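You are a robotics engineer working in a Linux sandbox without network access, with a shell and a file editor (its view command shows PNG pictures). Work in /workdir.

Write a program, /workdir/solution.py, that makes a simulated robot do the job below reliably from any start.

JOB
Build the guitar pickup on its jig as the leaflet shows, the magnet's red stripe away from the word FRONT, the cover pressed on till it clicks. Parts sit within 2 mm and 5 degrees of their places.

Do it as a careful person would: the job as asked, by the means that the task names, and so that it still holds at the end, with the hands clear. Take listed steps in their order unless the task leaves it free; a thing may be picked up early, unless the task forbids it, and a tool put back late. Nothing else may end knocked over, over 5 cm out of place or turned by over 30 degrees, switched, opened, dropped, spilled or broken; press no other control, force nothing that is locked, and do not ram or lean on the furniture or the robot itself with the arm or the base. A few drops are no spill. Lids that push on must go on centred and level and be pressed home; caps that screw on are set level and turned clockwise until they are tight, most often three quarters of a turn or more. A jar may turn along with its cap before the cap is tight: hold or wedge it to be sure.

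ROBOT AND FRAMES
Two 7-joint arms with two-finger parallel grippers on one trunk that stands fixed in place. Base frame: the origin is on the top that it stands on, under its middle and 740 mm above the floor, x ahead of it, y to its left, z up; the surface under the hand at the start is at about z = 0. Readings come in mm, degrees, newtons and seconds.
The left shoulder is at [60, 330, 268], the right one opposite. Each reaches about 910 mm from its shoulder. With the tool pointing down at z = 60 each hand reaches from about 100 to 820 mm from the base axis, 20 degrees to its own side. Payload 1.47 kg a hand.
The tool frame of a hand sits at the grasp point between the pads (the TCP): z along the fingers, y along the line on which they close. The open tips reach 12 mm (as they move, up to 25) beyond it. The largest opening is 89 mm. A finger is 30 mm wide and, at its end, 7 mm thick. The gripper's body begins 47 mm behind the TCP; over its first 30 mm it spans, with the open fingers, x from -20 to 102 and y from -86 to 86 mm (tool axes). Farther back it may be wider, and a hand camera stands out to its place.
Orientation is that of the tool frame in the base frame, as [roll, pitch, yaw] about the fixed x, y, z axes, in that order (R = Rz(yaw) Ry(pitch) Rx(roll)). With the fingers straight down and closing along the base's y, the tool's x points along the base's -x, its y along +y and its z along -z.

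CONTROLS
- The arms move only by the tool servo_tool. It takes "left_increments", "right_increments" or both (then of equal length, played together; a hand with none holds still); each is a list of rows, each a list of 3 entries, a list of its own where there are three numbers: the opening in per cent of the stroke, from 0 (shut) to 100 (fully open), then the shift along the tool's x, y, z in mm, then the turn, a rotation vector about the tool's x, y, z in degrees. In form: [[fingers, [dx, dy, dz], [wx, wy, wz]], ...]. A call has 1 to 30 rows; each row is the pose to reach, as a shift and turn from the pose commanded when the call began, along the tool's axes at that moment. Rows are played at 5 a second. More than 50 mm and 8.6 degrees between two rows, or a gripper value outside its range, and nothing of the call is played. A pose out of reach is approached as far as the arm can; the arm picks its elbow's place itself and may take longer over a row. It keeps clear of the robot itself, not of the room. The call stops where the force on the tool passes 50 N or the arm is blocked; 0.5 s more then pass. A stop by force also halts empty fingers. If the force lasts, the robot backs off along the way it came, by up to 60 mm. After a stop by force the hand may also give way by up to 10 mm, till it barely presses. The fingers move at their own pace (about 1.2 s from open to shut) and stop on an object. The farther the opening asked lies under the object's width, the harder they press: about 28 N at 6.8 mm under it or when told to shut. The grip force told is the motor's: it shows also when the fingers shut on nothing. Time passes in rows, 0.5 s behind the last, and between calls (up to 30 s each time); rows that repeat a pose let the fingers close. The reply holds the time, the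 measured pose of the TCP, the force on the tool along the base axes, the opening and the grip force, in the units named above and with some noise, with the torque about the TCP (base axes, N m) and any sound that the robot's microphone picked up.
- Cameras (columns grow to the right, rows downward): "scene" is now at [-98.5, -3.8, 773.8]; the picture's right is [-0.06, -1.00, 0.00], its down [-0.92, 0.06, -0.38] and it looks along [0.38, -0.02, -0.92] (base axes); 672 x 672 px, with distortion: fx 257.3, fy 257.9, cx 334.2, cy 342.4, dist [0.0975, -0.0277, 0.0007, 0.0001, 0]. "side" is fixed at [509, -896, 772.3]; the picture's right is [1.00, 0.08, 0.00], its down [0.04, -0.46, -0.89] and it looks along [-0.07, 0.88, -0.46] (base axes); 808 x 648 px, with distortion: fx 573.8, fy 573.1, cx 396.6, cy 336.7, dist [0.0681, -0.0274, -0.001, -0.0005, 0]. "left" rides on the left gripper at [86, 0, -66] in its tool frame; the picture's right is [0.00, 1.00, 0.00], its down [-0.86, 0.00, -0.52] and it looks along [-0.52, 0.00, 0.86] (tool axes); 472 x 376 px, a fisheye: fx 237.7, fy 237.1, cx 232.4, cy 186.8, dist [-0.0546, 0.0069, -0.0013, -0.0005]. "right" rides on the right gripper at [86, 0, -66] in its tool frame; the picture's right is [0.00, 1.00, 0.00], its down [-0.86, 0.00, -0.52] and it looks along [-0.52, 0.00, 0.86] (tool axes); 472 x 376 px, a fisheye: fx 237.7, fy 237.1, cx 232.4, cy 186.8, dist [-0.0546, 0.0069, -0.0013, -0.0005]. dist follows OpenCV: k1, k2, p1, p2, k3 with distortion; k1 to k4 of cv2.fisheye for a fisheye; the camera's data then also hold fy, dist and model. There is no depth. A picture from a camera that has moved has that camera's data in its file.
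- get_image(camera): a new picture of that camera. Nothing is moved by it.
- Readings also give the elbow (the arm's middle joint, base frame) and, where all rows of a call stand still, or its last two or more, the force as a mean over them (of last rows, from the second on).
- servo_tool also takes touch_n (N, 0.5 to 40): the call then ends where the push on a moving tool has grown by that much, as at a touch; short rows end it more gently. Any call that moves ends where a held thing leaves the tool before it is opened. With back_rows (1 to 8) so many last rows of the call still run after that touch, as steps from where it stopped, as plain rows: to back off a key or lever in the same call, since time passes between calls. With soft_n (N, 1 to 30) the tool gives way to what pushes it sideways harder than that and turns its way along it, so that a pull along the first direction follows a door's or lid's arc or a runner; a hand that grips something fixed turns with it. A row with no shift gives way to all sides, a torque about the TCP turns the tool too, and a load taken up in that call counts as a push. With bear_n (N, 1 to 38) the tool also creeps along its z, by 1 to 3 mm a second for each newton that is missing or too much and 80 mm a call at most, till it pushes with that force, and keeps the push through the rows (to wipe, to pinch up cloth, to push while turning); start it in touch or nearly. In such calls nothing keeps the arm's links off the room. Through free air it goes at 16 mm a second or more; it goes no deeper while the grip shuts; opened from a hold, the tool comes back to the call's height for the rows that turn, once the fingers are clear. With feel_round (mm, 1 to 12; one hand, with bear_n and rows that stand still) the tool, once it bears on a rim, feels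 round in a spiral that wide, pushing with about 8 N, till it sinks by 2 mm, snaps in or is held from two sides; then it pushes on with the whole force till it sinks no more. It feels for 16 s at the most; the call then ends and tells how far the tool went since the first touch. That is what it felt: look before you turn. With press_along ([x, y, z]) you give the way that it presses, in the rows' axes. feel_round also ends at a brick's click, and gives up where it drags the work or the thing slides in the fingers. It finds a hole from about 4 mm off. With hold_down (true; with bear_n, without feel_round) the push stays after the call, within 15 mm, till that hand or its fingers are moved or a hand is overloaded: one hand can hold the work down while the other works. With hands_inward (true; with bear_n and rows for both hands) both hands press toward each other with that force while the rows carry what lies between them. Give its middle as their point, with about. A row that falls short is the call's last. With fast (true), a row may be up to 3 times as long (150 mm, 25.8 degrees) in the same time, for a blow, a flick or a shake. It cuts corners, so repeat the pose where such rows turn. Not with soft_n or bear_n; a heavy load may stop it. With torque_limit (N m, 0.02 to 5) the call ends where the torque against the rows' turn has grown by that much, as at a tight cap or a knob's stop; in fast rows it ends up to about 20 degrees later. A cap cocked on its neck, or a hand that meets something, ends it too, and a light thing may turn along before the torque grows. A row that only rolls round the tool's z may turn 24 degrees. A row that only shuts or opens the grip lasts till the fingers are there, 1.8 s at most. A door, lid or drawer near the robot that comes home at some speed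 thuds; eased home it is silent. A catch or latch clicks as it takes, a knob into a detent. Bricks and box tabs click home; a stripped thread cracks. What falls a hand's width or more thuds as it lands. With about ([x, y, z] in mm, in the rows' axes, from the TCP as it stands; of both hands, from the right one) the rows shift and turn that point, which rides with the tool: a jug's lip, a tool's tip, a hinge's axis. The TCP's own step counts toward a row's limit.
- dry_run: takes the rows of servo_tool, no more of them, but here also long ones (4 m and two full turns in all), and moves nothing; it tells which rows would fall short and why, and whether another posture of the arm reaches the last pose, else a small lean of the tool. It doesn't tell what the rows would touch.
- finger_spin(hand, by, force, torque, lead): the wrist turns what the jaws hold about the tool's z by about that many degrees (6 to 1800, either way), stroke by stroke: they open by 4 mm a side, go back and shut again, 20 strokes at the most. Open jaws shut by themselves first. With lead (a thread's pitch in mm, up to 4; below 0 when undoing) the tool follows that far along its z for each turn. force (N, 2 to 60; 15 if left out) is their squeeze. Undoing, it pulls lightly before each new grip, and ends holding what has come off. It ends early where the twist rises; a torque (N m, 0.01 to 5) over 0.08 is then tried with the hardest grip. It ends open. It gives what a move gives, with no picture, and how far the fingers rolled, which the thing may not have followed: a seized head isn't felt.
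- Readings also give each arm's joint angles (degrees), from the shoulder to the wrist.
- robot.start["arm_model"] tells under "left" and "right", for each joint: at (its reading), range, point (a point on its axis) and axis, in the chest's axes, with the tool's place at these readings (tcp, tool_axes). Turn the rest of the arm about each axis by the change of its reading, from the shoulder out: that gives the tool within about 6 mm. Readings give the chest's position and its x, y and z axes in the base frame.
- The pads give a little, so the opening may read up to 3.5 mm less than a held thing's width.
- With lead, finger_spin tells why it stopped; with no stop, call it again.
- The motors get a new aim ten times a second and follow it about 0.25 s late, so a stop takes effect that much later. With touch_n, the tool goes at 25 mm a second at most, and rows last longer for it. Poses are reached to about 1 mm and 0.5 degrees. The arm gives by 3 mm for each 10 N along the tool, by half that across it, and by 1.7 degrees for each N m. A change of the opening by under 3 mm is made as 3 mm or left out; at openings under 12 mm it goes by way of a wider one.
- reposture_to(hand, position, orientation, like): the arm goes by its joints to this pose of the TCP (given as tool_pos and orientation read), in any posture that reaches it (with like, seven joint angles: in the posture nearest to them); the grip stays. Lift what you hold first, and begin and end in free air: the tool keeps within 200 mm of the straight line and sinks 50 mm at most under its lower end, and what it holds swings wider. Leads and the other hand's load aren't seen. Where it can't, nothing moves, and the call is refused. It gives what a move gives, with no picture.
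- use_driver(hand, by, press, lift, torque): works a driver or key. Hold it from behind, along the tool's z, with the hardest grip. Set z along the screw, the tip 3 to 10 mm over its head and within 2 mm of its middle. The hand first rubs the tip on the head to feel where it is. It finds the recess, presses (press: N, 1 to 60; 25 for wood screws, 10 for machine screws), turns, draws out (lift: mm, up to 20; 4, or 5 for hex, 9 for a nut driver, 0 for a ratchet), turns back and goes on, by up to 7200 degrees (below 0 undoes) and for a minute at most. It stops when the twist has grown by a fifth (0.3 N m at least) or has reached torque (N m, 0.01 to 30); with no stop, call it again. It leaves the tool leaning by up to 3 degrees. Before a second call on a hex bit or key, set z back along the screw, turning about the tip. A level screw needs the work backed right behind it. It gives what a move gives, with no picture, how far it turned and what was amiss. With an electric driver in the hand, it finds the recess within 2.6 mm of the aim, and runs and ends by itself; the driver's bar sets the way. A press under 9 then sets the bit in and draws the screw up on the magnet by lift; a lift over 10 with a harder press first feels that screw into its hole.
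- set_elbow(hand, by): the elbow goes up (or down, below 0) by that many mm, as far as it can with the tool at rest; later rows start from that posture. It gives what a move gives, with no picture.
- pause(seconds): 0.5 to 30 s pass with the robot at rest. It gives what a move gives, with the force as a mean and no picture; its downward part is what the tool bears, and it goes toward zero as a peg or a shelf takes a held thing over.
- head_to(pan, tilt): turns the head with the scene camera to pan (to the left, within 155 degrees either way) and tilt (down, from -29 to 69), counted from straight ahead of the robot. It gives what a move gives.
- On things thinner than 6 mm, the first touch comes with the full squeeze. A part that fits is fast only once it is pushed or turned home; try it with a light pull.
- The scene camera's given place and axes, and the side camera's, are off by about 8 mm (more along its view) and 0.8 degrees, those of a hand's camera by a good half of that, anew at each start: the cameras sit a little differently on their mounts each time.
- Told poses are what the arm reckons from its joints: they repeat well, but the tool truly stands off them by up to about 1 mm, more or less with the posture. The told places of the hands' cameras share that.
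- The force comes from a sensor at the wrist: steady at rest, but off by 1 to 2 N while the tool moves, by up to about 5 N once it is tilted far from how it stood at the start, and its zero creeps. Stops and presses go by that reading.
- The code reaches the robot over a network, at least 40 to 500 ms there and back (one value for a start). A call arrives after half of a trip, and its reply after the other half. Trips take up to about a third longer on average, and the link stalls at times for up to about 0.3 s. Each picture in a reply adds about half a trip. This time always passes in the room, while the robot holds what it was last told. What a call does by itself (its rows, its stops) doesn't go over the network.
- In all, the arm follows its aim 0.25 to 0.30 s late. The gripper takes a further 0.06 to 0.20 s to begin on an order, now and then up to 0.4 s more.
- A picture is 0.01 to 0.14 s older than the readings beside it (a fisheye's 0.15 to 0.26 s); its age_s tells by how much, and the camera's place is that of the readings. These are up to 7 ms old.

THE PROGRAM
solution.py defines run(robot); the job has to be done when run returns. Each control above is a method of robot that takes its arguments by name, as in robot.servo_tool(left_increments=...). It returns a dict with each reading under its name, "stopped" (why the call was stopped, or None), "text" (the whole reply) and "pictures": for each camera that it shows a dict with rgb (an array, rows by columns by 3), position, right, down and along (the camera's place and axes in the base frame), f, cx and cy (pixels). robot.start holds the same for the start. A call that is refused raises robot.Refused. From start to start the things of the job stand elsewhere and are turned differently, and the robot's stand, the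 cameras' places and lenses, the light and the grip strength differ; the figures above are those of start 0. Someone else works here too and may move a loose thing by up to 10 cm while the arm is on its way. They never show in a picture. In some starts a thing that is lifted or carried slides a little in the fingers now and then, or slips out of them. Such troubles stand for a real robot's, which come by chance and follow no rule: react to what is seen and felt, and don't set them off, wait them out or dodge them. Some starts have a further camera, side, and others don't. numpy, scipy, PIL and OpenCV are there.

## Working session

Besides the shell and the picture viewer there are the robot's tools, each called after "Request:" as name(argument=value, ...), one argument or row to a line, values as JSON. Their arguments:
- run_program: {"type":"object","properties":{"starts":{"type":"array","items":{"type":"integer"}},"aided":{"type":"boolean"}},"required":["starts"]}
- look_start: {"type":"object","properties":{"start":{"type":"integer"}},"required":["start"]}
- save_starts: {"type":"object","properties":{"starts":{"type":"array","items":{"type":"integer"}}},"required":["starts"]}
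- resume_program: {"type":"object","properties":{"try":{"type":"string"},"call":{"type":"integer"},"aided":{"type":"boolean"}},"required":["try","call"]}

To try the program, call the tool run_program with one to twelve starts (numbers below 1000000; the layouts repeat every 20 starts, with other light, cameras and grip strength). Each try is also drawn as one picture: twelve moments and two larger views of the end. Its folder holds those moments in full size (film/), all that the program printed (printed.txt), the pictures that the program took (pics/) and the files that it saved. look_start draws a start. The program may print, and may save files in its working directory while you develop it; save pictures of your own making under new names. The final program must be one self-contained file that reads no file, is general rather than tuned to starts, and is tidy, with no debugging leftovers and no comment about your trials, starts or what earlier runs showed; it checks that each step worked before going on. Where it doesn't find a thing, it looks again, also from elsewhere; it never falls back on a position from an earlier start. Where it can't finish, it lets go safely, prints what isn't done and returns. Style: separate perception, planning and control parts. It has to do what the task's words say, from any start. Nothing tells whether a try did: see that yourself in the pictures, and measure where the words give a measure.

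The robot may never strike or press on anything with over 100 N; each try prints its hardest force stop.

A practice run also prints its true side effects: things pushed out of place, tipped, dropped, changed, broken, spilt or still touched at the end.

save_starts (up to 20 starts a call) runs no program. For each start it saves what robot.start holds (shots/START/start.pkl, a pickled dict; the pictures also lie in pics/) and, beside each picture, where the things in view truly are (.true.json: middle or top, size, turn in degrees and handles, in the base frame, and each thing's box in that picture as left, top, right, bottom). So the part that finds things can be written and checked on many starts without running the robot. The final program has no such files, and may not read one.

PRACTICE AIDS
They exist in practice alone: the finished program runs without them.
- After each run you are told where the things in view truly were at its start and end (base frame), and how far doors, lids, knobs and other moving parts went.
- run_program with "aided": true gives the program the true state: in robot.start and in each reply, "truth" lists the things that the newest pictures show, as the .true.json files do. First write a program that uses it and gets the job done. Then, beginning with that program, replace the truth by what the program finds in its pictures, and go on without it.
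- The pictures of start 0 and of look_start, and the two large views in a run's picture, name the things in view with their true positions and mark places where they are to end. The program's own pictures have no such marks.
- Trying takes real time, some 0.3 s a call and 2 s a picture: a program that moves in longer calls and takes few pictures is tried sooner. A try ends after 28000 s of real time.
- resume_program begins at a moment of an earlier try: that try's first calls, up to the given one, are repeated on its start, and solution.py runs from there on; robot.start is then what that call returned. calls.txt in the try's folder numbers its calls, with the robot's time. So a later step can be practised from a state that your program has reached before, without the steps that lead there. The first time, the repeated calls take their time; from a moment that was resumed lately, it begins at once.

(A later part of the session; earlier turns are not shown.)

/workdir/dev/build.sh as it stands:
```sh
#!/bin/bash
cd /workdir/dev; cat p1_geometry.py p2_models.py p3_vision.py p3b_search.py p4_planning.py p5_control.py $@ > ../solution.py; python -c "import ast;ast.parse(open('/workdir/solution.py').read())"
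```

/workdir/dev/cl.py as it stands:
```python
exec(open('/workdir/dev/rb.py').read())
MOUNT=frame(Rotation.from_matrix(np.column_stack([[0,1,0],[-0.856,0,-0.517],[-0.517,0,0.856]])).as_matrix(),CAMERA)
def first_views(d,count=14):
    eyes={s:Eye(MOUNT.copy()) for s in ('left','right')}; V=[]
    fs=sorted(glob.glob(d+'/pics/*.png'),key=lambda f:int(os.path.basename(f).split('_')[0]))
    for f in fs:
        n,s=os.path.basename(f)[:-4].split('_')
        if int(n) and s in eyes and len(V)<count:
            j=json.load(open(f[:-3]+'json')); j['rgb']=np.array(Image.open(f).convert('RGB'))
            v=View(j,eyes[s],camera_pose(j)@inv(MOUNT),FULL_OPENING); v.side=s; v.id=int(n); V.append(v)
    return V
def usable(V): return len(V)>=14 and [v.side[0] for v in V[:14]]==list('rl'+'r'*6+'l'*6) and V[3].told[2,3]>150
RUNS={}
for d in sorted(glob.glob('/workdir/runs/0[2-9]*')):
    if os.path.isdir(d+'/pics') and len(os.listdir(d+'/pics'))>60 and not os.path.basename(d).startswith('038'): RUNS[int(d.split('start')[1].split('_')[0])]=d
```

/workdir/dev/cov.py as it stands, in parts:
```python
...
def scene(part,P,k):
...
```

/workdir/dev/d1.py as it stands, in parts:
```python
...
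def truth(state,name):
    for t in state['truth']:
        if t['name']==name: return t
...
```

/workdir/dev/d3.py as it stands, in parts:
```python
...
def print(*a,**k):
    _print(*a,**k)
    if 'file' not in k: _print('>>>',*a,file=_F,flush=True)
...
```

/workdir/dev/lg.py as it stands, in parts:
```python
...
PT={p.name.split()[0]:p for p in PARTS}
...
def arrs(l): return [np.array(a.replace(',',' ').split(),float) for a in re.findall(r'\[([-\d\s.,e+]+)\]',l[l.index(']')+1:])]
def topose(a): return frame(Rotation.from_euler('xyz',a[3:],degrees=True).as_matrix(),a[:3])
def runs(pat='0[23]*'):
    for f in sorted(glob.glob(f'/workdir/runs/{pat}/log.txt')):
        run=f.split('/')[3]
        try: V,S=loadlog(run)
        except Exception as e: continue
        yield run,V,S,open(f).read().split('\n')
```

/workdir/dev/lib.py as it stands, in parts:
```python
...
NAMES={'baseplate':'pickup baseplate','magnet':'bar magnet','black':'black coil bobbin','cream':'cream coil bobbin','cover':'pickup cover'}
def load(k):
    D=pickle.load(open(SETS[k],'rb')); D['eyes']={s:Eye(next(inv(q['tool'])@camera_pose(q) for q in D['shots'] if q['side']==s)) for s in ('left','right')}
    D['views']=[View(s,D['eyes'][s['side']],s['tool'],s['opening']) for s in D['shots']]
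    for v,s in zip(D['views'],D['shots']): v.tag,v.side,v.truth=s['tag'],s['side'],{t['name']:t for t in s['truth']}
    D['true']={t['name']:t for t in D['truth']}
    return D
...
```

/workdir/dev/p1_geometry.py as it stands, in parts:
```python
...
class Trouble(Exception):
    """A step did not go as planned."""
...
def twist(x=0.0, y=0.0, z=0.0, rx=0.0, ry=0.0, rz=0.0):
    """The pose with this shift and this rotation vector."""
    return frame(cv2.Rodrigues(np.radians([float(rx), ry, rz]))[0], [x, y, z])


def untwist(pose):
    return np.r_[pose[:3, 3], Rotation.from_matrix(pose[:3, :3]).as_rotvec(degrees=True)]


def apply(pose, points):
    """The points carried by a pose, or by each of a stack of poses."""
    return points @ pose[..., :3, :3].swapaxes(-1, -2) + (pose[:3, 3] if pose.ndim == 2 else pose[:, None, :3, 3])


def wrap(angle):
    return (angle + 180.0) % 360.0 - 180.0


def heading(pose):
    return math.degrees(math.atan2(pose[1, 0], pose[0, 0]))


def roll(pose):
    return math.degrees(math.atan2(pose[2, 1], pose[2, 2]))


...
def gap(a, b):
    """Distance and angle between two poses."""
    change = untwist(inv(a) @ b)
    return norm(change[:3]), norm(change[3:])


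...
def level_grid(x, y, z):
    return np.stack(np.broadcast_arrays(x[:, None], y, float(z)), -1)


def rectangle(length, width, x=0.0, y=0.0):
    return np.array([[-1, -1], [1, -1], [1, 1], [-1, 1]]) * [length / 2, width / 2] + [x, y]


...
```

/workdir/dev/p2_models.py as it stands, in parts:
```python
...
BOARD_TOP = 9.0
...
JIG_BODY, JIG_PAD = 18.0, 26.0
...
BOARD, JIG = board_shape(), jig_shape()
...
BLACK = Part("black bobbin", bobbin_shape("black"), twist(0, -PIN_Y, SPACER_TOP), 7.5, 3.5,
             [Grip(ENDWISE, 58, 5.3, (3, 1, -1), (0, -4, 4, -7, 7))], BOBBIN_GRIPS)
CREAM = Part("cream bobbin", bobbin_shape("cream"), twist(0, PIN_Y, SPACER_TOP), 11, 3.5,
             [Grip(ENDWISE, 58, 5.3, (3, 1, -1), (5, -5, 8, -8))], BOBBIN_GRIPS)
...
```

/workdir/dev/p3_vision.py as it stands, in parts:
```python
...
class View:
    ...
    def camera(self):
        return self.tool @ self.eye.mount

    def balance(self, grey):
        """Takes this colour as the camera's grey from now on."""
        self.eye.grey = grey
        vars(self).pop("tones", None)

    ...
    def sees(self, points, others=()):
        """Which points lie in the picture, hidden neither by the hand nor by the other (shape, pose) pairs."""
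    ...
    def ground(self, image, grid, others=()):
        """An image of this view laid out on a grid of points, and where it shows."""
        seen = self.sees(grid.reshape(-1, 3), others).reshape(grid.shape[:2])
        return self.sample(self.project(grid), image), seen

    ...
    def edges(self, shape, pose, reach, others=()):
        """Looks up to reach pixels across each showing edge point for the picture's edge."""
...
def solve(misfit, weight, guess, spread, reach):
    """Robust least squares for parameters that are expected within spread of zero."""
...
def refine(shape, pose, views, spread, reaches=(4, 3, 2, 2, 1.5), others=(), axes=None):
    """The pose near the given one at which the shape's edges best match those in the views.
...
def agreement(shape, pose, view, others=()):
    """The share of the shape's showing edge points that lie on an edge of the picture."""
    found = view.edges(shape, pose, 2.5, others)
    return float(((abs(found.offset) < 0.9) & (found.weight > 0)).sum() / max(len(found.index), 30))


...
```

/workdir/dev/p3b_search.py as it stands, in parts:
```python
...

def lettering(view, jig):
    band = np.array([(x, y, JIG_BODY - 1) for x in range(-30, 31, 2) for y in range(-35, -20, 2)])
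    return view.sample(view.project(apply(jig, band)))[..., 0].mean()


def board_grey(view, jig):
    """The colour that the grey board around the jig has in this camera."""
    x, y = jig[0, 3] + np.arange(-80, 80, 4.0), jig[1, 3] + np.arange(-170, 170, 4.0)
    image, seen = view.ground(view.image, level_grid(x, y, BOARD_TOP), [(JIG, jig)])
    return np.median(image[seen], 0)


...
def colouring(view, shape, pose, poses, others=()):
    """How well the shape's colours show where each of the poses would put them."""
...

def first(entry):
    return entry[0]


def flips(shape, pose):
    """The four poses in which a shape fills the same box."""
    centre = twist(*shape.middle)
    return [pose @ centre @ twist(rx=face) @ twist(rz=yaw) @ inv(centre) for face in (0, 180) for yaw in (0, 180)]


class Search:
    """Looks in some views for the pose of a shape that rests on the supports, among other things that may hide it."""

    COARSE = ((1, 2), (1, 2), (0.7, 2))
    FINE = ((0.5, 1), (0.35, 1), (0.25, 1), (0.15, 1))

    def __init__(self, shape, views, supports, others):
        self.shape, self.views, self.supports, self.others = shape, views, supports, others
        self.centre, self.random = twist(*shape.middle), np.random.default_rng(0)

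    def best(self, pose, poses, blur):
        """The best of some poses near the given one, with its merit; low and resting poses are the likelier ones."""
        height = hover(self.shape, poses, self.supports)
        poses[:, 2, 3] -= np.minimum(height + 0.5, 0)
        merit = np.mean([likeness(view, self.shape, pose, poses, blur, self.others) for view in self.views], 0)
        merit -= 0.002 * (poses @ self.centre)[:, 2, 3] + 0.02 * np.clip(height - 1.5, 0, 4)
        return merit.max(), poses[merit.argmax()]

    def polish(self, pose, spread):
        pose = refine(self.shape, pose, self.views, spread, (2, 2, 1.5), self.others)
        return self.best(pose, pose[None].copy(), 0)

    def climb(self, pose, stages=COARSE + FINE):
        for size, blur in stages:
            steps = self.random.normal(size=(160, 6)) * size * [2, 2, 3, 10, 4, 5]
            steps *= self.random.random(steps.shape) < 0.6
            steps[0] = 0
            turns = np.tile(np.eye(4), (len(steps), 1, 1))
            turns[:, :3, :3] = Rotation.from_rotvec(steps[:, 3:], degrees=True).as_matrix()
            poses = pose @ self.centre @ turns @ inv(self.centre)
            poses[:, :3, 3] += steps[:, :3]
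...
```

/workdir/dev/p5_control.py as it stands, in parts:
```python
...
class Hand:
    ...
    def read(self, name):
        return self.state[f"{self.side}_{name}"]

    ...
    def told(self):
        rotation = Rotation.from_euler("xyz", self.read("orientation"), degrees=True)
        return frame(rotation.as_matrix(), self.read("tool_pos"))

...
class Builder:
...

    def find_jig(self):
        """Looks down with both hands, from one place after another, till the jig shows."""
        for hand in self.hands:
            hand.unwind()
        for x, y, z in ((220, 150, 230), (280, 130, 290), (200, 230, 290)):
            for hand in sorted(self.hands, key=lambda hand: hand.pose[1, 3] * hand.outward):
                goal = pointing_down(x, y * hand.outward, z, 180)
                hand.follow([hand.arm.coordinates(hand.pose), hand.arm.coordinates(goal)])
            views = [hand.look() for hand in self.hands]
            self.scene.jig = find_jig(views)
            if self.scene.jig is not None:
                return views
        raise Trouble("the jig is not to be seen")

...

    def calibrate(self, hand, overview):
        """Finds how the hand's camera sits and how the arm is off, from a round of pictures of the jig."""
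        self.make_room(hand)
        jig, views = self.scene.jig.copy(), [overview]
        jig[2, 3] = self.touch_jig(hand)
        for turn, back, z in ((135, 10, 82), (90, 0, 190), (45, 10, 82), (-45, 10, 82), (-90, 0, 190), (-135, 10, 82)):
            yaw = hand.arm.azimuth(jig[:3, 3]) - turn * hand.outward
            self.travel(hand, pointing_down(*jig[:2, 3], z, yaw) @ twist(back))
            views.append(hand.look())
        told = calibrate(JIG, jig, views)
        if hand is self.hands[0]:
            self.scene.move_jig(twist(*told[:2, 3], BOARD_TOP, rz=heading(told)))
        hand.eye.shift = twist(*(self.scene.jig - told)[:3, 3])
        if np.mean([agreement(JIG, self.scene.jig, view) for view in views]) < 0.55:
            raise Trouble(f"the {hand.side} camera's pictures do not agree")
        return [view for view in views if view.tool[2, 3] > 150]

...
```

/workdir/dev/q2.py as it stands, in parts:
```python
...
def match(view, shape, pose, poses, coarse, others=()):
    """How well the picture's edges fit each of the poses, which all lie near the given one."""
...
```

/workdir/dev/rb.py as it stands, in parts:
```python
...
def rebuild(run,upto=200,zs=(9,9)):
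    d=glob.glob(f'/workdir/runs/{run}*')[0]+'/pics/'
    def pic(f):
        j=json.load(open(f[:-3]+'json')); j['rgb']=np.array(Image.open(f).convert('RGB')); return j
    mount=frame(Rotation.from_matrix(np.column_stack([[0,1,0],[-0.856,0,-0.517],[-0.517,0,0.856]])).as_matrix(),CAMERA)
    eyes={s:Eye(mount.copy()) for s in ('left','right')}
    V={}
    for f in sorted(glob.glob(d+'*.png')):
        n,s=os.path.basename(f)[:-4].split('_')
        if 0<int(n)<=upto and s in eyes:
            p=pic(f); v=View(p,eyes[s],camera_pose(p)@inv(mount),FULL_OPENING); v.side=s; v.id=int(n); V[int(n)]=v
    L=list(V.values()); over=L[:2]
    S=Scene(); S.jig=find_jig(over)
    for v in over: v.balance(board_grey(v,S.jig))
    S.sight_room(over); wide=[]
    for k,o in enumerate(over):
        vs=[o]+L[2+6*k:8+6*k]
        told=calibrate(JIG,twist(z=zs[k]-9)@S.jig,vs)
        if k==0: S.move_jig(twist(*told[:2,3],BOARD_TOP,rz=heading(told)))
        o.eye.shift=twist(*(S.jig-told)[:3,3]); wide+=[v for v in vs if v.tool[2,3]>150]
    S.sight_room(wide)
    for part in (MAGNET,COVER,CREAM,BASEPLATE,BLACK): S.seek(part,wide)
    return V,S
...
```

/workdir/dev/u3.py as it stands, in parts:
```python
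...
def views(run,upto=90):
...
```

```bash
cd /workdir/dev; export OMP_NUM_THREADS=1 OPENBLAS_NUM_THREADS=1
python - <<'E'
def sub(f,a,b):
    s=open(f).read(); assert s.count(a)==1,(f,a,s.count(a)); open(f,'w').write(s.replace(a,b))
s=open('p3_vision.py').read()
open('p3_vision.py','w').write(s[:s.index('def calibrate(')]+'''def fit_mount(shape, pose, views, start):
    """The camera's mount and the shape's told pose, both near the given ones, that fit the views; and how well."""
    spread = [20, 20, 0.01, 0.3, 0.3, 5] + [8, 8, 12, 1, 1, 1]
    eye, change = views[0].eye, np.zeros(12)
    eye.mount = start
    for reach in (20, 17, 14, 12, 9, 7, 5, 4, 3, 2, 2, 1.5):
        found = [view.edges(shape, pose @ twist(*change[:6]), reach) for view in views]

        def misfit(trial):
            moved, mount = pose @ twist(*trial[:6]), start @ twist(*trial[6:])
            return np.concatenate([e.misfit(v, shape, inv(v.told @ mount) @ moved) for e, v in zip(found, views)])

        change = solve(misfit, np.concatenate([e.weight for e in found]), change, spread, reach)
        eye.mount = start @ twist(*change[6:])
    pose = pose @ twist(*change[:6])
    return np.mean([agreement(shape, pose, view) for view in views]), eye.mount, pose
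''')
s=open('p3b_search.py').read()
a,b=s.index('def find_jig('),s.index('def lettering(')
s=s[:a]+'''def first(entry):
    return entry[0]


def blue_blocks(view):
    """The rough poses of the blue patches in a view that have about the jig's size."""
    x, y = np.arange(60.0, 520, 2), np.arange(-330.0, 330, 2)
    tones, seen = view.ground(view.tones, level_grid(x, y, BOARD_TOP + JIG_BODY / 2))
    blue = (seen & (tones[..., 1] < -0.35) & (tones[..., 2] < -0.15)).astype(np.uint8)
    for contour in cv2.findContours(blue, cv2.RETR_EXTERNAL, cv2.CHAIN_APPROX_NONE)[0]:
        (column, row), (across, along), angle = cv2.minAreaRect(contour)
        if 50 < max(across, along) < 90 and 30 < min(across, along) < 65:
            yield twist(x[0] + 2 * row, y[0] + 2 * column, BOARD_TOP, rz=90 * (across > along) - angle)


def find_jig(views):
    """The jig is the blue block whose edges fit best; its FRONT is the long side with the white letters."""
    best, found = 0.45, None
    for view in views:
        for pose in blue_blocks(view):
            pose = refine(JIG, pose, [view], [10, 10, 0.01, 0.01, 0.01, 8], (8, 6, 4, 3, 2, 2))
            if agreement(JIG, pose, view) > best:
                best = agreement(JIG, pose, view)
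                found = max(pose, pose @ twist(rz=180), key=lambda turned: lettering(view, turned))
    return found


def calibrate(jig, views):
    """Finds how the camera sits on its mount, and the told pose of the jig at a known height; or None.

    A first guess comes from the way in which the blue block seems to go round as the tool turns.
    """
    eye = views[0].eye
    sightings = [(view.told[:2, :2], (pose - jig)[:2, 3]) for view in views for pose in blue_blocks(view)]
    sightings = [(turn, off) for turn, off in sightings if norm(off) < 60]
    starts = [(jig, eye.mount)]
    if len(sightings) > 2:
        slopes = np.vstack([np.c_[np.eye(2), -turn] for turn, _ in sightings])
        shifts = np.linalg.lstsq(slopes, np.concatenate([off for _, off in sightings]), rcond=None)[0]
        starts.append((twist(*shifts[:2]) @ jig, twist(*shifts[2:]) @ eye.mount))
    edges, eye.mount, told = max((fit_mount(JIG, pose, views, mount) for pose, mount in starts), key=first)
    return told if edges > 0.72 else None


'''+s[b:].replace('''def first(entry):
    return entry[0]


''','')
open('p3b_search.py','w').write(s)
sub('p5_control.py','''        told = calibrate(JIG, jig, views)
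''','''        told = calibrate(jig, views)
        if told is None:
            raise Trouble(f"the {hand.side} camera's pictures do not agree")
''')
sub('p5_control.py','''        if np.mean([agreement(JIG, self.scene.jig, view) for view in views]) < 0.55:
            raise Trouble(f"the {hand.side} camera's pictures do not agree")
''','')
sub('rb.py','calibrate(JIG,twist','calibrate(twist')
E
cat > u10.py <<'E'
exec(open('/workdir/dev/cl.py').read())
REF={**pickle.load(open('ref0.pkl','rb')),**pickle.load(open('ref1.pkl','rb'))}
rng=np.random.default_rng(int(sys.argv[1])); n=bad=0
for k,d in sorted(RUNS.items())[int(sys.argv[1])::2]:
    for rep in range(3):
        V=first_views(d)
        noms=[REF[k,h][1]@twist(*rng.normal(size=6)*[6,6,11,.6,.6,.6]) if rep else MOUNT for h in (0,1)]
        for h in (0,1): V[h].eye.mount=noms[h]
        J=find_jig(V[:2]); err=[np.round(untwist(inv(REF[k,h][1])@noms[h]),1) for h in (0,1)]
        if J is None or abs(wrap(heading(J)+90))>8: print(k,'NOJIG',err); continue
        for v in V[:2]: v.balance(board_grey(v,J))
        for h in (0,1):
            vs=[V[h]]+V[2+6*h:8+6*h]; J[2,3]=8.5; cnt=sum(len(list(blue_blocks(v))) for v in vs)
            t=calibrate(J,vs); n+=1
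            if t is None or gap(V[h].eye.mount,REF[k,h][1])[0]>0.6 or cnt!=7: bad+=t is None; print(k,h,'None' if t is None else round(gap(V[h].eye.mount,REF[k,h][1])[0],1),cnt,err[h],flush=True)
            t=REF[k,0][0]; J=twist(*t[:2,3],9,rz=heading(t))
print(n,bad)
E
(python u10.py 0 > u8a.txt 2>&1 &) ; python u10.py 1 > u8b.txt 2>&1; sleep 15; cat u8a.txt u8b.txt
```

```text
20 0 0.0 6 [-4.2 -2.7 -3.2  0.4  0.3 -0.3]
20 0 0.0 6 [ 0.8 -0.8  7.   0.1 -0.3  0.2]
20 0 0.0 6 [-14.   -1.3 -13.7  -0.4  -0.3  -0.2]
22 0 0.0 5 [-1.4  6.   9.1  0.5  0.  -0.1]
22 1 0.0 6 [ 0.3 -2.1 -8.7  0.  -0.3  0.5]
22 0 0.0 5 [ 5.4  0.6 -8.2 -0.6 -0.3  0.1]
22 1 0.0 6 [-6.1 -1.3 -1.8  0.3  0.1  0.2]
22 0 0.0 5 [-3.9 -0.8  8.6  0.9 -0.8  0.9]
22 1 0.0 6 [ 8.1  4.7  2.9 -0.2  0.9  1.2]
24 0 0.0 6 [ 3.   4.2  2.5  0.2 -0.3 -0.4]
24 1 0.0 6 [ 0.9  2.   1.8  0.1 -0.4 -0.6]
24 0 0.0 6 [10.8  7.9  3.9 -0.7 -0.   0.4]
24 1 0.0 6 [-7.7  2.4  4.7  0.4 -0.7 -0.4]
24 0 0.0 6 [-2.6 -7.  19.1 -0.3  0.2 -0.2]
24 1 0.0 6 [ 9.5  7.9  7.  -1.3  0.   0.4]
26 0 0.0 6 [ 2.  -0.9 -6.1  0.1 -0.4 -0.2]
26 1 0.0 6 [-0.4 -1.2 -2.3  0.  -1.   0.3]
26 0 0.0 6 [ 6.  -3.7 20.  -0.8 -0.4  0.6]
26 1 0.0 6 [ 0.3 12.   2.1 -0.4 -0.2 -0.7]
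26 0 0.0 6 [-7.7  3.8  6.4  0.8 -0.5  1. ]
26 1 0.0 6 [-1.7  9.4 -4.8 -0.4  0.1  0.6]
28 0 0.0 5 [-0.9 -1.7  1.4 -0.   0.2  0.3]
28 1 0.0 6 [ 0.9 -2.2  8.4  0.1 -0.2  0.6]
28 0 0.0 6 [  1.   -3.5 -14.8  -0.8   0.3   0.6]
28 1 0.0 6 [-1.  -6.4  9.6 -0.8 -0.4  0.4]
28 0 0.0 6 [-13.5   2.3  -6.4   0.1  -0.    0.1]
28 1 0.0 6 [ 4.2 -4.6 15.6  0.4  0.5  0.7]
30 0 0.0 5 [ -1.1   4.7 -11.2  -0.2  -0.3  -0.2]
30 1 0.0 6 [ 2.2 -0.9  3.4  0.1 -0.1 -0.2]
30 0 0.0 5 [ 4.7  5.1  0.8 -0.9 -0.1 -0.5]
30 1 0.0 6 [-8.5  1.6 -6.3 -0.6 -0.6  0.2]
30 0 0.0 5 [ 2.2  7.9 -0.2  0.6  0.8  0.7]
30 1 0.0 6 [-14.2   7.4   3.7   0.3   0.2   0.2]
32 0 0.0 6 [ 0.2  4.3  2.7 -0.  -0.1 -0.1]
32 1 0.0 6 [-0.5  3.3 -4.6  0.6  0.  -0.2]
32 0 0.0 6 [  1.9  -2.2 -20.9  -0.1  -0.5   0.6]
32 1 0.0 6 [-1.7  0.5 -9.3 -0.3 -0.  -0.9]
32 0 0.0 5 [  1.8  -0.6 -13.   -1.4   0.3  -0.2]
34 0 0.0 9 [-8.5 -0.1 -7.5 -0.3  0.1 -0.3]
34 1 0.0 9 [-1.2  0.1 -6.3  0.   0.1  0.2]
34 0 0.0 8 [ 9.9  5.5 11.7  0.   0.5  0.2]
34 1 0.0 9 [  3.7  -0.9 -16.2   0.6  -1.2  -0.1]
34 0 0.0 10 [-1.2 -6.3  6.7 -0.1 -0.3  0.3]
36 0 0.0 6 [-3.8  1.6 -6.5  0.5 -0.3  0.2]
36 1 0.0 6 [-1.9  0.5 -4.7 -0.2  0.7  0.4]
36 0 0.0 6 [ 6.5 -0.3 -3.1  1.  -0.8 -0.4]
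36 0 0.0 6 [ 4.8 -2.9  1.8 -0.8 -0.3  0.8]
40 0 0.0 6 [ 2.5  4.4 -1.6  0.  -0.   0.1]
40 1 0.0 6 [ 3.1  1.  -6.9 -0.  -0.8  0.4]
40 0 0.0 6 [ 7.8 -2.1  9.4 -0.3  1.1  0.1]
40 1 0.0 6 [-2.3 15.3 -3.6 -0.7  0.1 -0. ]
40 0 0.0 6 [ 6.4 -5.5  8.9  0.5 -0.4  0.1]
40 1 0.0 6 [-5.  14.1 -7.7 -0.3 -0.6 -0.2]
42 0 0.0 6 [-1.  -3.4 -4.9  0.2 -0.3  0.1]
42 0 0.0 6 [-0.   4.6 -6.7 -0.1 -0.8 -0.5]
42 0 0.0 6 [  0.2  -4.5 -14.2   0.9   0.3  -0.2]
44 0 0.0 6 [ 3.6 -0.4  1.9  0.2  0.4 -0.2]
44 0 0.0 6 [ -3.8   4.4 -12.9  -0.9   0.4   0.5]
44 0 0.0 6 [ 7.2  3.8  6.1 -2.3  0.2 -0. ]
46 0 0.0 6 [ 1.9 -3.  -1.2  0.2 -0.4  0.2]
46 0 0.0 6 [ 7.4 -6.6 11.3  0.1 -0.5 -0.2]
46 0 0.0 6 [ 5.7 -0.7  4.6 -0.2  0.  -0.2]
48 0 0.0 6 [-0.7  4.4  7.7  0.7  0.4 -1.1]
48 1 0.0 6 [1.3 4.5 0.8 0.4 0.2 0.1]
48 0 0.0 6 [ 1.9 -6.4 13.1 -1.  -0.6  0.1]
48 1 0.0 6 [ 8.8  1.7 -2.7 -0.9 -0.1 -0. ]
48 0 0.0 6 [ 10.1   3.7 -16.8   1.2  -0.2  -0.5]
48 1 0.0 6 [ 8.8 -0.3 -4.   0.1  0.5  0.6]
50 0 0.0 6 [ 3.2 -0.8  0.5  0.  -0.4  0.3]
50 1 0.0 6 [ 1.8  1.6 -0.8  0.1  0.1 -0.1]
50 0 0.0 6 [-8.3 12.  10.4 -0.2 -0.5 -0.6]
50 1 0.0 6 [ 0.7 -3.9 -8.4  0.5  0.2 -0.2]
50 0 0.0 6 [  4.4   8.2 -12.   -0.4   0.6   0.4]
52 0 0.0 6 [-2.7  2.4  4.7  0.3 -0.5  0.1]
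52 1 0.0 6 [ 5.3  1.  -4.2  0.7 -0.1  0.8]
52 0 0.0 6 [ -4.8  -2.9 -10.7  -0.4  -0.6   0.2]
52 1 0.0 6 [ 4.8 -2.9 -2.3 -0.3  0.3  0.1]
52 1 0.0 6 [ -8.6  12.7 -14.8   0.6  -0.7   0.7]
54 0 0.0 9 [ 0.8  2.1 -4.6  0.3 -0.4 -0.3]
54 1 0.0 9 [ 1.2  5.5  2.3  0.4 -0.1  0.2]
54 0 0.1 10 [-2.3  1.   0.6  0.7 -0.2 -1.8]
54 1 0.0 8 [-4.6  1.1 -4.8  0.5  0.6 -0.1]
54 0 0.1 8 [-8.9  8.3 11.9 -0.2  1.3 -0.2]
54 1 0.0 8 [-6.8 -0.9 11.9 -0.6  1.2 -0.5]
56 0 0.0 5 [ 1.6  1.7  0.4 -0.  -0.4 -0.5]
56 1 0.0 6 [ 1.4 -2.4  2.7 -0.2 -0.4 -0.3]
56 0 0.0 5 [ 5.7  3.3 -1.7  0.6 -0.9  0.8]
56 1 0.0 6 [-0.4 -3.3  8.2  0.6  0.5  1.2]
56 0 0.0 5 [ 6.5  7.7 -5.9  0.1  0.3 -0. ]
56 1 0.0 6 [ 1.8  2.6  9.3 -0.1 -0.2 -0.5]
58 0 0.0 6 [-1.7  4.2 -0.6  0.3 -0.4 -0.2]
58 1 0.0 6 [-1.6  0.7  0.4  0.5 -0.6  0.6]
58 0 0.0 6 [-5.4  7.  -0.9  0.5 -0.8 -1.2]
58 0 0.0 6 [ -1.8  -2.1 -27.6  -0.5  -0.1   0.9]
60 0 0.0 5 [ -3.8   0.1 -10.5   0.2   0.3  -0.1]
60 0 0.0 6 [ 3.3 10.6 -5.4  0.1 -0.4 -0.7]
60 1 0.0 6 [-4.3 -2.1 14.9  0.  -0.5  0.1]
60 0 0.0 6 [ 1.3 -4.1 12.6 -1.1 -0.1  0.4]
60 1 0.0 6 [-8.   2.2 14.2  0.3 -1.  -0.4]
62 0 0.0 6 [ 1.1  4.6 -0.5  0.4 -0.3 -0. ]
62 0 0.0 6 [ 7.4  1.8 -0.1  0.3  0.4 -0.4]
62 0 0.0 6 [ 11.6  11.3 -18.8  -0.1   0.2  -0.5]
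64 0 0.0 5 [ 1.3  1.4  7.2 -0.2 -0.   0.4]
64 1 0.0 6 [ 2.4 -1.1  0.8 -0.  -0.1  0.3]
64 0 0.0 5 [-0.6  8.7  6.9  0.2 -0.2  1.1]
64 1 0.0 6 [  4.9  -1.2 -17.3   0.2  -0.7  -1. ]
64 0 0.0 5 [-1.7  1.7 14.1  0.2  0.5 -0.7]
64 1 0.0 6 [-0.1  0.7  9.5  0.1  0.5 -0.3]
66 0 0.0 6 [-1.4 -1.4  3.3  0.2 -0.1  0. ]
66 0 0.0 6 [  2.1   2.5 -13.7   0.1  -0.2  -1.1]
66 0 0.0 6 [-1.   2.8 15.1  0.3  0.6 -0.3]
68 0 0.0 6 [3.7 0.  3.5 0.7 0.2 0.2]
68 0 0.0 6 [-1.2 -2.2  0.9 -0.4  0.8 -0.7]
68 0 0.0 6 [ -6.2   3.9 -16.8  -0.3   0.   -0.8]
70 0 0.0 6 [3.1 3.8 3.2 1.  0.2 0.2]
70 0 0.0 6 [-6.9 -8.2 -2.5  1.4  0.2  0.5]
70 0 0.0 6 [-1.2 -4.  -2.8 -0.5 -1.5 -0.7]
72 0 0.0 6 [-0.2 -2.4 -1.5  0.1 -0.2  0.2]
72 1 0.0 6 [-1.2 -4.4 -3.2 -0.  -0.4  0.1]
72 0 0.0 6 [ -4.2 -10.2   0.3  -1.1  -0.2   0.4]
72 1 0.0 6 [-8.5  0.2 13.6  0.2  0.3  0.5]
72 0 0.0 6 [10.4  0.9 13.5 -0.  -0.3  0.2]
74 0 0.0 9 [-1.7  2.3  1.7  0.3  0.2  0.1]
74 1 0.0 9 [ 4.2 -4.7 -4.5  0.6 -0.1 -0.2]
74 1 0.0 9 [ 5.9 -2.1  8.2 -0.4 -0.4  0.4]
74 0 0.0 8 [-3.6  4.6 26.3 -1.  -0.5  0.7]
76 0 0.0 6 [ 0.8  4.1 -1.8  0.2 -0.1 -0.4]
76 0 0.0 6 [  2.   -7.3 -11.8   0.8   0.2   0.1]
76 0 0.0 6 [ 5.1 -3.6 15.1  0.2  0.3  0.3]
76 1 0.0 6 [ -4.8 -11.2 -11.8   1.    0.8  -0.2]
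78 0 0.0 6 [ 2.1  1.5 -7.4  0.2 -0.5 -0.5]
78 0 0.0 6 [-1.8  6.2 -1.9 -0.8  0.8  0.3]
78 0 0.0 6 [-0.7  1.8 -2.9 -0.2  0.8 -0.6]
100 0 0.0 5 [ 2.2 -7.2 10.3  0.2  0.1  0.1]
100 1 0.0 6 [ -2.3   0.7 -15.8  -0.1  -0.6  -0.3]
100 0 0.0 5 [ 2.6  2.1  5.2 -0.2  0.7 -0.2]
100 1 0.0 6 [-8.8  5.1 20.4 -0.6 -0.1 -0.4]
100 0 0.0 5 [ -2.3   0.3 -13.7  -0.2  -0.9  -0.3]
100 1 0.0 6 [ -7.1  -6.4 -18.9   0.7   0.3  -1.2]
102 0 0.0 6 [-6.1  1.7 -2.9  0.4 -0.3 -0.4]
102 0 0.0 6 [-3.6 -4.  -7.6 -0.9  0.5 -0.2]
102 0 0.0 6 [ 3.4 14.3  2.3  0.5 -0.4  0.7]
104 0 0.0 5 [ 1.5  1.2 -0.3 -0.3  0.1  0.5]
104 0 0.0 5 [-4.5  3.2  8.1  0.2 -1.4  0.6]
104 0 0.0 5 [ -7.3 -10.4 -12.7   0.9  -0.1  -0.2]
106 0 0.0 6 [-2.7  3.8 11.4  0.5  0.5 -0.3]
106 0 0.0 6 [-6.3  1.4  8.7 -0.6 -0.3 -0.6]
106 0 0.0 6 [-1.8 -3.8 -1.  -0.  -0.4  0.3]
108 0 0.0 6 [ 1.8 -1.   3.9  0.9  0.  -0.3]
108 0 0.0 6 [ 1.4 -5.  12.3  0.1  0.7 -0.8]
108 0 0.0 6 [-0.2 -3.3  2.1  0.5 -0.5  0. ]
110 0 0.0 6 [-0.   6.9  1.2  0.3  0.1  0.3]
110 1 0.0 6 [-2.1  1.3 -5.7  0.4  0.4 -0. ]
110 0 0.0 6 [-5.5  3.1 -1.1  0.  -0.5  0.5]
110 1 0.0 6 [ 4.2  5.2 24.5 -0.   0.7 -0.1]
110 0 0.0 6 [ 2.4  2.2  2.9  0.4 -0.2  0. ]
112 1 0.0 6 [ 3.1 -2.2  2.5  0.2 -0.5  0.7]
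112 1 0.0 6 [-2.1 -2.1 -2.5 -0.9 -0.3 -0.3]
112 0 0.0 6 [-1.1 -1.5  7.4 -0.3 -0.3  0.3]
112 1 0.0 6 [-1.4  1.3  7.4  0.3  0.2 -0.1]
114 0 0.0 10 [ 5.8  3.   3.   0.7 -0.1  0.5]
114 1 0.0 9 [3.  1.7 1.2 0.1 0.1 0.1]
114 0 0.0 10 [ 4.1  1.1 -5.6 -0.1 -0.7 -0.6]
114 1 0.0 8 [-11.3  -4.1  14.7  -0.3   0.5  -0. ]
114 1 0.0 9 [-1.1  4.  -3.3  0.7  0.5 -0.9]
116 0 0.0 6 [ 0.7  0.9 -3.2 -0.1  0.2 -0.1]
118 0 0.0 6 [-3.1 -3.3  8.4  0.6 -0.5  0.1]
118 1 0.0 6 [-2.1 -4.1  2.3 -0.3  0.2  0.7]
118 0 0.0 5 [-1.6 -9.3 -4.2  0.3  0.4 -0.6]
118 1 0.0 6 [ 1.8  6.9 19.3 -0.4 -0.5  0. ]
118 0 0.0 5 [-17.6  -3.2  -3.   -0.3  -1.   -0.1]
118 1 0.0 6 [ -4.7   4.5 -10.1  -0.2  -0.1   0.3]
240 0
21 0 0.0 6 [-1.8  2.2  4.5  0.1  0.4 -0.4]
21 0 0.0 6 [ 2.1  4.9  3.6 -0.8  0.5  0.3]
21 0 0.0 6 [-4.4 -1.  -5.3  0.4  0.  -0.2]
23 0 0.0 6 [ 1.4 -1.6 -1.6  0.1 -0.   0.1]
23 0 0.0 6 [-16.3 -11.3  -1.9  -0.3   0.1   0.1]
23 0 0.0 6 [-3.1 -9.9  1.8  0.1 -0.7 -0.4]
25 0 0.0 6 [ 0.9  4.1 -2.1  0.6  0.  -0.3]
25 0 0.0 6 [ 3.6  5.3  3.5 -0.5  0.4 -0.3]
25 0 0.0 6 [  0.3   1.6 -10.8  -0.7   0.1  -0.3]
27 0 0.0 6 [-6.6 -2.9 -3.   0.4 -0.4 -0.5]
27 0 0.0 6 [-4.9  4.5  2.8  0.5 -0.2 -0.9]
27 0 0.0 6 [ 5.3  4.1 -7.  -0.   0.3  0.3]
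27 1 0.0 6 [ 5.3  1.5 -1.  -0.2  0.6 -1.4]
29 0 0.0 6 [ 0.9  3.9 11.4 -0.3 -0.3 -0.4]
29 0 0.0 6 [ -0.8   0.2 -15.7   0.2  -0.4   0.5]
29 0 0.0 6 [10.5 -0.7 -7.6  0.1 -0.1  0.5]
31 0 0.0 5 [-5.4  1.7 -6.2 -0.  -0.  -0.1]
31 1 0.0 6 [-5.  -3.9  3.2  0.1 -0.1  0.1]
31 0 0.0 5 [  9.1  -9.1 -27.1   0.4   1.5  -0.6]
31 1 0.0 6 [-7.5  3.5 -9.2 -0.3 -0.2  0.3]
31 0 0.0 5 [-2.4  1.7 -1.9 -0.5 -0.2 -0.6]
31 1 0.0 6 [  0.   -6.7 -12.    0.9  -0.   -0. ]
33 0 0.0 8 [-2.3 -0.4 -3.1  0.3 -0.4 -0.2]
33 1 0.0 8 [ 0.3  1.2  0.2 -0.1  0.2 -0.3]
33 0 0.0 9 [ 3.1 -2.5 -2.5  0.3  0.2 -0.7]
33 1 0.0 9 [  5.   -3.5 -11.6  -0.5  -0.2   1. ]
33 0 0.0 9 [ -7.1   1.  -23.5  -0.    0.5  -0.1]
33 1 0.0 9 [-3.8  1.4  7.7  0.4  1.2  0.1]
35 0 0.0 5 [-0.2  2.4  1.2  0.7 -0.6  0.5]
35 1 0.0 6 [-0.5  5.4 -2.2 -0.1 -0.9  0.1]
35 0 0.0 5 [-3.6 -0.8 -0.8  0.1 -0.   0.1]
35 1 0.0 6 [-10.    5.   -6.3  -0.7   0.4   0.8]
35 0 0.0 5 [  3.    1.  -10.3   1.7   0.5  -0.7]
35 1 0.0 6 [ -4.7   0.5 -17.1   0.1  -0.3   0.7]
37 0 0.0 6 [-0.2 -3.5  3.8  0.2 -0.  -0. ]
37 0 0.0 6 [  5.8 -16.3   0.5  -1.    0.7   0.1]
37 0 0.0 6 [ -4.   -0.1 -13.9   1.1  -0.6  -0.2]
39 0 0.0 6 [ 0.7  0.9 -7.4  0.2 -0.1 -0.2]
39 0 0.0 6 [-2.6 -1.2 -3.7  0.  -0.2  0.5]
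39 0 0.0 6 [-6.9 -4.5  4.   0.2 -0.2 -1.2]
41 0 0.0 6 [-0.  -0.5  2.2  0.   0.2 -0.2]
41 1 0.0 6 [-4.3  6.4 -1.1  0.1 -0.4  0.1]
41 0 0.0 6 [ 0.6 -1.1  2.2 -1.   1.1 -0.4]
41 1 0.0 6 [-9.2  3.7 -3.9  0.2 -0.2 -0. ]
41 0 0.0 6 [ 1.5 -4.5  7.5 -0.3 -0.5  0. ]
41 1 0.0 6 [ 2.7 -1.4 -9.5  0.4 -1.1 -0.6]
43 0 0.0 6 [-0.7 -3.2 -2.8  0.  -0.1 -0.3]
43 0 0.0 6 [ 0.2 -8.2  0.3 -0.   0.5 -0.5]
43 0 0.0 5 [  5.2  -0.2 -19.6   0.4   0.5  -0.3]
45 0 0.0 6 [-0.6 -0.1  0.8  0.2  0.2  0.1]
45 0 0.0 6 [-8.4 -1.4 -9.6  0.6  0.1  0.5]
45 0 0.0 6 [-3.6 -0.9 -5.3 -0.4  0.1 -0.2]
47 0 0.0 6 [-2.8 -2.   0.3 -0.2 -0.2 -0.4]
47 1 0.0 6 [ 0.1  1.3  2.4  0.2 -0.4  0.2]
47 0 0.0 6 [-3.8 -4.8 -4.  -0.1 -0.8 -0. ]
47 0 0.0 6 [ -1.3  -6.3 -10.1  -0.1  -0.3   0.6]
47 1 0.0 6 [ 6.8  0.1  5.2 -0.8  0.4 -0. ]
49 0 0.0 6 [ 3.9 -2.   5.3  0.1 -0.4  0.5]
49 0 0.0 6 [  2.9   9.6 -25.1   0.2  -0.7   0.4]
49 0 0.0 6 [-3.3  5.3 -0.1 -1.   0.5  0.2]
51 0 0.0 6 [-2.7 -3.5  0.6  1.  -0.2 -0. ]
51 0 0.0 6 [ 4.   6.  -8.1 -0.   0.   0.7]
51 0 0.0 6 [ -3.2   8.  -14.9  -0.7   0.3   0.6]
53 1 0.0 10 [-2.6 -1.   8.1  0.1 -0.   0.2]
53 1 0.0 8 [ 4.1  4.6 -1.2 -0.2 -0.1 -1. ]
55 0 0.0 5 [ 1.4  1.6 -4.6  0.5  0.1 -0.3]
55 1 0.0 6 [ 0.7 -5.1  5.  -0.3 -0.2  0. ]
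55 0 0.0 5 [  7.1  -6.  -25.1   0.5  -0.7  -0.2]
55 1 0.0 6 [-7.1  6.3  9.5 -0.4  0.5  0.1]
55 0 0.0 5 [-0.8  0.3 -2.2  0.4  0.2 -0.2]
55 1 0.0 6 [ 6.  -3.7  3.2  0.3  0.9 -0.3]
57 0 0.0 6 [-4.7  2.4  8.4  0.3 -0.4 -0.7]
57 0 0.0 6 [10.5  1.1 -2.1 -0.4  0.4  0. ]
57 0 0.0 6 [ 5.2  2.1 -4.7  0.   0.5  1.3]
59 0 0.0 6 [-3.1 -3.4  9.5 -0.1 -0.4 -0.4]
59 0 0.0 6 [ 1.2 11.   0.6  0.8  1.1  0. ]
59 0 0.0 6 [-1.2  0.9  4.8 -0.5 -0.  -0.9]
61 0 0.0 6 [ 0.5  4.4 -3.   0.6 -0.1  0.4]
61 1 0.0 6 [-3.7 -3.7 -3.3  0.3  0.  -0.3]
61 0 0.0 6 [-1.4  3.1 11.   0.2  1.5 -0.1]
61 1 0.0 6 [ 6.   7.6 -1.5 -0.5 -0.7  0.1]
61 0 0.0 6 [ 6.7  1.6  1.9 -0.2  0.3 -1.3]
61 1 0.0 6 [  1.4   0.2 -15.1   1.3  -0.8  -0.6]
63 0 0.0 6 [-1.1 -0.5 -6.  -0.   0.1  0.3]
63 0 0.0 6 [-7.2  6.7 -9.8  0.4  0.4  0.2]
63 0 0.0 6 [ 4.9  1.5  8.2 -0.6  0.6  0.3]
65 0 0.0 6 [-4.6  0.7 -4.6  0.3 -0.3  0.7]
65 1 0.0 6 [ 0.6  0.8 -9.1  0.2  0.2 -0. ]
65 0 0.0 6 [ -8.9 -11.9 -14.3  -0.3  -0.3   0.4]
65 1 0.0 6 [ 1.6 -7.5  6.2  1.1  0.7  0.6]
65 0 0.0 6 [  0.1   5.9 -10.6   0.5  -0.1   0.7]
65 1 0.0 6 [ 2.8 -6.5  1.4  0.7 -0.7 -0.3]
67 0 0.0 6 [  5.2   1.2 -10.1  -0.1  -0.4   0.7]
67 1 0.0 8 [-0.2  3.4  2.7 -0.1 -0.8  0.9]
67 0 0.0 10 [-4.6 -9.  10.6  0.8  0.5  0.1]
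67 0 0.0 6 [-3.2  0.5 -1.8  1.1  0.1 -1.1]
67 1 0.0 6 [ 2.4 11.3  7.5  0.5  0.  -1.2]
69 0 0.0 5 [-3.6  1.7  4.5 -0.1  0.1  0.2]
69 0 0.0 6 [-10.9  -7.5  -1.4   0.2   0.4  -0.2]
69 0 0.0 6 [ -6.4   0.6 -33.9  -0.2  -0.2  -0.9]
71 0 0.0 6 [ 0.3  4.1  6.6 -0.6 -0.   0.2]
71 0 0.0 6 [-5.1  4.2 20.9  0.2  0.2  1.1]
71 0 0.0 6 [ 0.1 -8.4  1.4  0.5 -0.1  0.4]
73 0 0.0 8 [ 3.8 -1.5 -6.   0.4 -0.2 -0.3]
73 1 0.0 8 [-0.8 -2.  -5.9  0.4 -0.1 -0.1]
73 0 0.0 8 [-5.1  2.9 -3.6  1.6  1.1 -0.1]
73 0 0.0 9 [-2.9 -2.1  7.3  0.1  0.2  0.4]
75 0 0.0 5 [ 0.3 -3.9  1.2  0.3 -0.3 -0.8]
75 1 0.0 5 [ 0.  -3.9  5.2  0.5 -0.1 -0.4]
75 0 0.0 5 [-3.3  6.2  1.9 -0.4 -0.6 -0.3]
75 1 0.0 6 [ -2.4  -3.4 -15.8  -0.3   0.6  -1.3]
75 0 0.0 5 [ -1.4 -12.7   2.   -0.4  -1.3   0.1]
75 1 0.0 6 [10.9  0.7 12.8 -0.  -1.3  0.3]
77 0 0.0 6 [ 0.1 -1.  -1.1 -0.  -0.3 -0.6]
77 0 0.0 6 [-2.5 -8.8  8.6  0.2 -0.3  0.5]
77 0 0.0 6 [ 1.5  8.6 -9.  -0.3  0.5 -1.6]
79 0 0.0 6 [ 1.2  3.1 -1.7  0.3  0.4 -0.1]
79 1 0.0 6 [-1.2  4.7 -9.7  0.5  0.1  0.2]
79 0 0.0 6 [ -4.4  -8.2 -18.6  -0.3  -0.3  -0.4]
79 1 0.0 6 [-21.3 -12.   -5.9   0.2  -0.3  -0.5]
79 0 0.0 6 [-13.9  12.1 -12.1   1.    0.9   0.2]
79 1 0.0 6 [ -3.4   0.8 -12.7   0.2   0.    0.3]
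101 0 0.0 6 [ 3.6  1.6  1.3  0.4 -0.2 -0.6]
101 0 0.0 6 [ 5.7 10.4 -4.3  0.6 -0.5 -0.5]
101 0 0.0 6 [  1.6  -3.5 -12.7   0.3   0.2  -0.7]
103 0 0.0 5 [ 1.   0.8 -2.1 -0.2 -0.1  0.2]
103 1 0.0 6 [ 2.6  2.4 11.  -0.1 -0.1  0.4]
103 0 0.0 5 [ 5.7  3.4 13.   0.1 -0.8 -0.2]
103 1 0.0 6 [-7.1  2.7 13.2  0.2 -0.4 -0.2]
103 0 0.0 5 [ 1.1 -8.8  1.5  0.1 -0.3 -0.3]
103 1 0.0 6 [ 0.9 -5.  -9.2  0.5  0.1  1. ]
105 0 0.0 6 [-0.  -1.  -2.7  0.2 -0.5 -0.3]
105 1 0.0 6 [ 0.1  0.5  6.9 -0.  -0.1  0.2]
105 0 0.0 6 [ -6.  -10.8  10.1   0.6  -0.5  -0.9]
105 1 0.0 6 [ -0.4 -10.7  -4.1  -1.3  -0.2  -1.3]
105 0 0.0 6 [-1.6  8.9 -3.3  0.4 -0.4 -0.6]
105 1 0.0 6 [-9.2  6.  -1.1  0.9 -0.7 -0.2]
107 0 0.0 6 [-5.9 -1.5  6.   0.   0.3 -0.5]
107 0 0.0 6 [ 5.3  2.1  1.1 -0.6  0.3  1. ]
109 0 0.0 6 [ 3.7 -3.   7.9 -0.2 -0.1 -0.4]
109 0 0.0 6 [-5.6 -0.4 -7.4 -0.1 -0.1  0.4]
109 1 0.0 6 [-3.8 -2.3 11.2 -0.2 -0.2  0.5]
109 0 0.0 6 [ 1.3  0.2  1.8 -0.8  0.2  0.8]
109 1 0.0 6 [ 3.2 -9.6  2.6 -0.6 -0.2  0.1]
111 0 0.0 6 [-0.4  6.2 11.2 -0.3  0.5  0.5]
111 0 0.0 6 [-7.4  7.8 -1.2  0.5  0.4  0.8]
111 0 0.0 6 [ 5.3  7.5 -4.5  0.2  0.   0.7]
111 1 None 3 [ 9.3 -2.3 41.3 -0.  -0.2  0.3]
113 0 0.0 8 [ 1.5 -5.   4.5  0.8 -0.8 -0.1]
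113 1 0.0 9 [ 1.4 -0.9 -2.4  1.1  0.8  0.5]
115 0 0.0 6 [ 3.2 -0.8  5.6  0.6  0.  -0.5]
115 0 0.0 6 [-4.7 13.4  3.8 -0.4 -0.2 -0.3]
115 0 0.0 6 [-6.9  3.6 -9.6  0.5  0.7 -1.1]
117 0 0.0 6 [ 3.   3.9 -2.8 -0.2 -0.1 -1. ]
117 0 0.0 6 [-1.9 -7.2 -1.5  0.5 -0.8 -0. ]
117 0 0.0 6 [-2.5 11.  -1.6  0.8  0.1 -0.4]
119 0 0.0 6 [-0.6 -3.6  2.7  0.4 -0.1  0.2]
119 1 0.0 6 [-5.5  0.4 -5.8  0.  -0.4 -0.4]
119 0 0.0 6 [ 0.5  2.2  8.  -1.1  0.5 -0. ]
119 1 0.0 6 [-8.7  0.5  8.7  0.3  0.4  0.6]
119 0 0.0 6 [  5.2  -0.3 -23.1  -0.5   0.2  -0.3]
119 1 0.0 6 [ 4.   4.7  0.3  1.1 -0.6  0.5]
240 1
```

```bash
cd /workdir/dev; export OMP_NUM_THREADS=1 OPENBLAS_NUM_THREADS=1
cat > u11.py <<'E'
exec(open('/workdir/dev/lg.py').read())
rows=[]
for run,V,S,lines in list(runs(sys.argv[1])) if 0 else runs(sys.argv[1]):
    for l in lines:
        m=re.match(r'\[\d+ \d+s\] (measure|seek) (black|cream) bobbin True',l)
        if not m: continue
        a=arrs(l); ids=a[0].astype(int); pose=topose(a[1]); p=PT[m[2]]; q=BLACK if p is CREAM else CREAM
        vs=[V[i] for i in ids]
        if m[1]=='seek':
            spot=pose[:3,3]; patch=spot+np.c_[rectangle(30,30),np.zeros(4)]
            vs=sorted(vs,key=lambda view: norm(view.camera[:3, 3] - spot) / (0.05 + view.sees(patch).mean()))[:3]
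        tr={n:np.array(t['centre']) for v in vs for n,t in v.truth.items()}
        mid=apply(pose,p.shape.middle)
        right=NAMES[m[2]] in tr and norm(tr[NAMES[m[2]]]-mid)<10
        own,oth=(np.mean([colouring(v,s.shape,pose,pose[None]) for v in vs]) for s in (p,q))
        rows.append((m[1],m[2],bool(right),bool(tr),round(own-oth,2),round(own,2),round(roll(pose)),run,list(map(int,ids))[-3:]))
        for v in vs: vars(v).pop('tints',None); vars(v).pop('tones',None)
pickle.dump(rows,open(sys.argv[2],'wb'))
E
(python u11.py '0[34]*[02468]' tw0.pkl > u8a.txt 2>&1 &) ; python u11.py '0[34]*[13579]' tw1.pkl > u8b.txt 2>&1; sleep 20; cat u8a.txt u8b.txt; python - <<'E'
import pickle,numpy as np
R=pickle.load(open('tw0.pkl','rb'))+pickle.load(open('tw1.pkl','rb'))
for kind in ('measure','seek'):
  for p in ('black','cream'):
    r=sorted((x for x in R if x[:3]==(kind,p,True)),key=lambda x:x[4]); print(kind,p,len(r),np.percentile([x[4] for x in r],[0,2,10,50]))
    for x in r[:4]: print('   ',*x[4:])
    print('   wrong:',[(float(x[4]),float(x[5])) for x in R if x[:4]==(kind,p,False,True)][:20])
E
```

```text
measure black 121 [-0.03 -0.02  0.02  0.37]
    -0.03 0.21 90 031_start26 [44, 45]
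    -0.02 0.24 -90 032_start29 [59, 60]
    -0.02 0.19 90 032_start29 [63, 64]
    -0.02 0.23 -90 032_start29 [79, 80]
   wrong: []
measure cream 135 [-0.04    0.0068  0.12    0.6   ]
    -0.04 0.32 90 040_start79 [119, 120]
    -0.01 0.18 -90 032_start26 [69, 70]
    0.0 0.43 -57 040_start71 [106, 107]
    0.01 0.29 -90 033_start48 [37, 38]
   wrong: []
seek black 70 [-0.02   -0.0062  0.01    0.28  ]
    -0.02 0.21 -85 032_start23 [46, 47]
    -0.01 0.23 -85 032_start29 [69, 70]
    0.0 0.18 -77 032_start23 [50, 51]
    0.0 0.67 -51 034_start57 [1, 9, 12]
   wrong: []
seek cream 75 [0.   0.   0.04 0.61]
    0.0 0.52 -93 039_start68 [121, 122]
    0.0 0.26 -86 039_start68 [125, 126]
    0.0 0.51 90 032_start23 [80, 81]
    0.0 0.37 -97 032_start29 [108, 109]
   wrong: []
```

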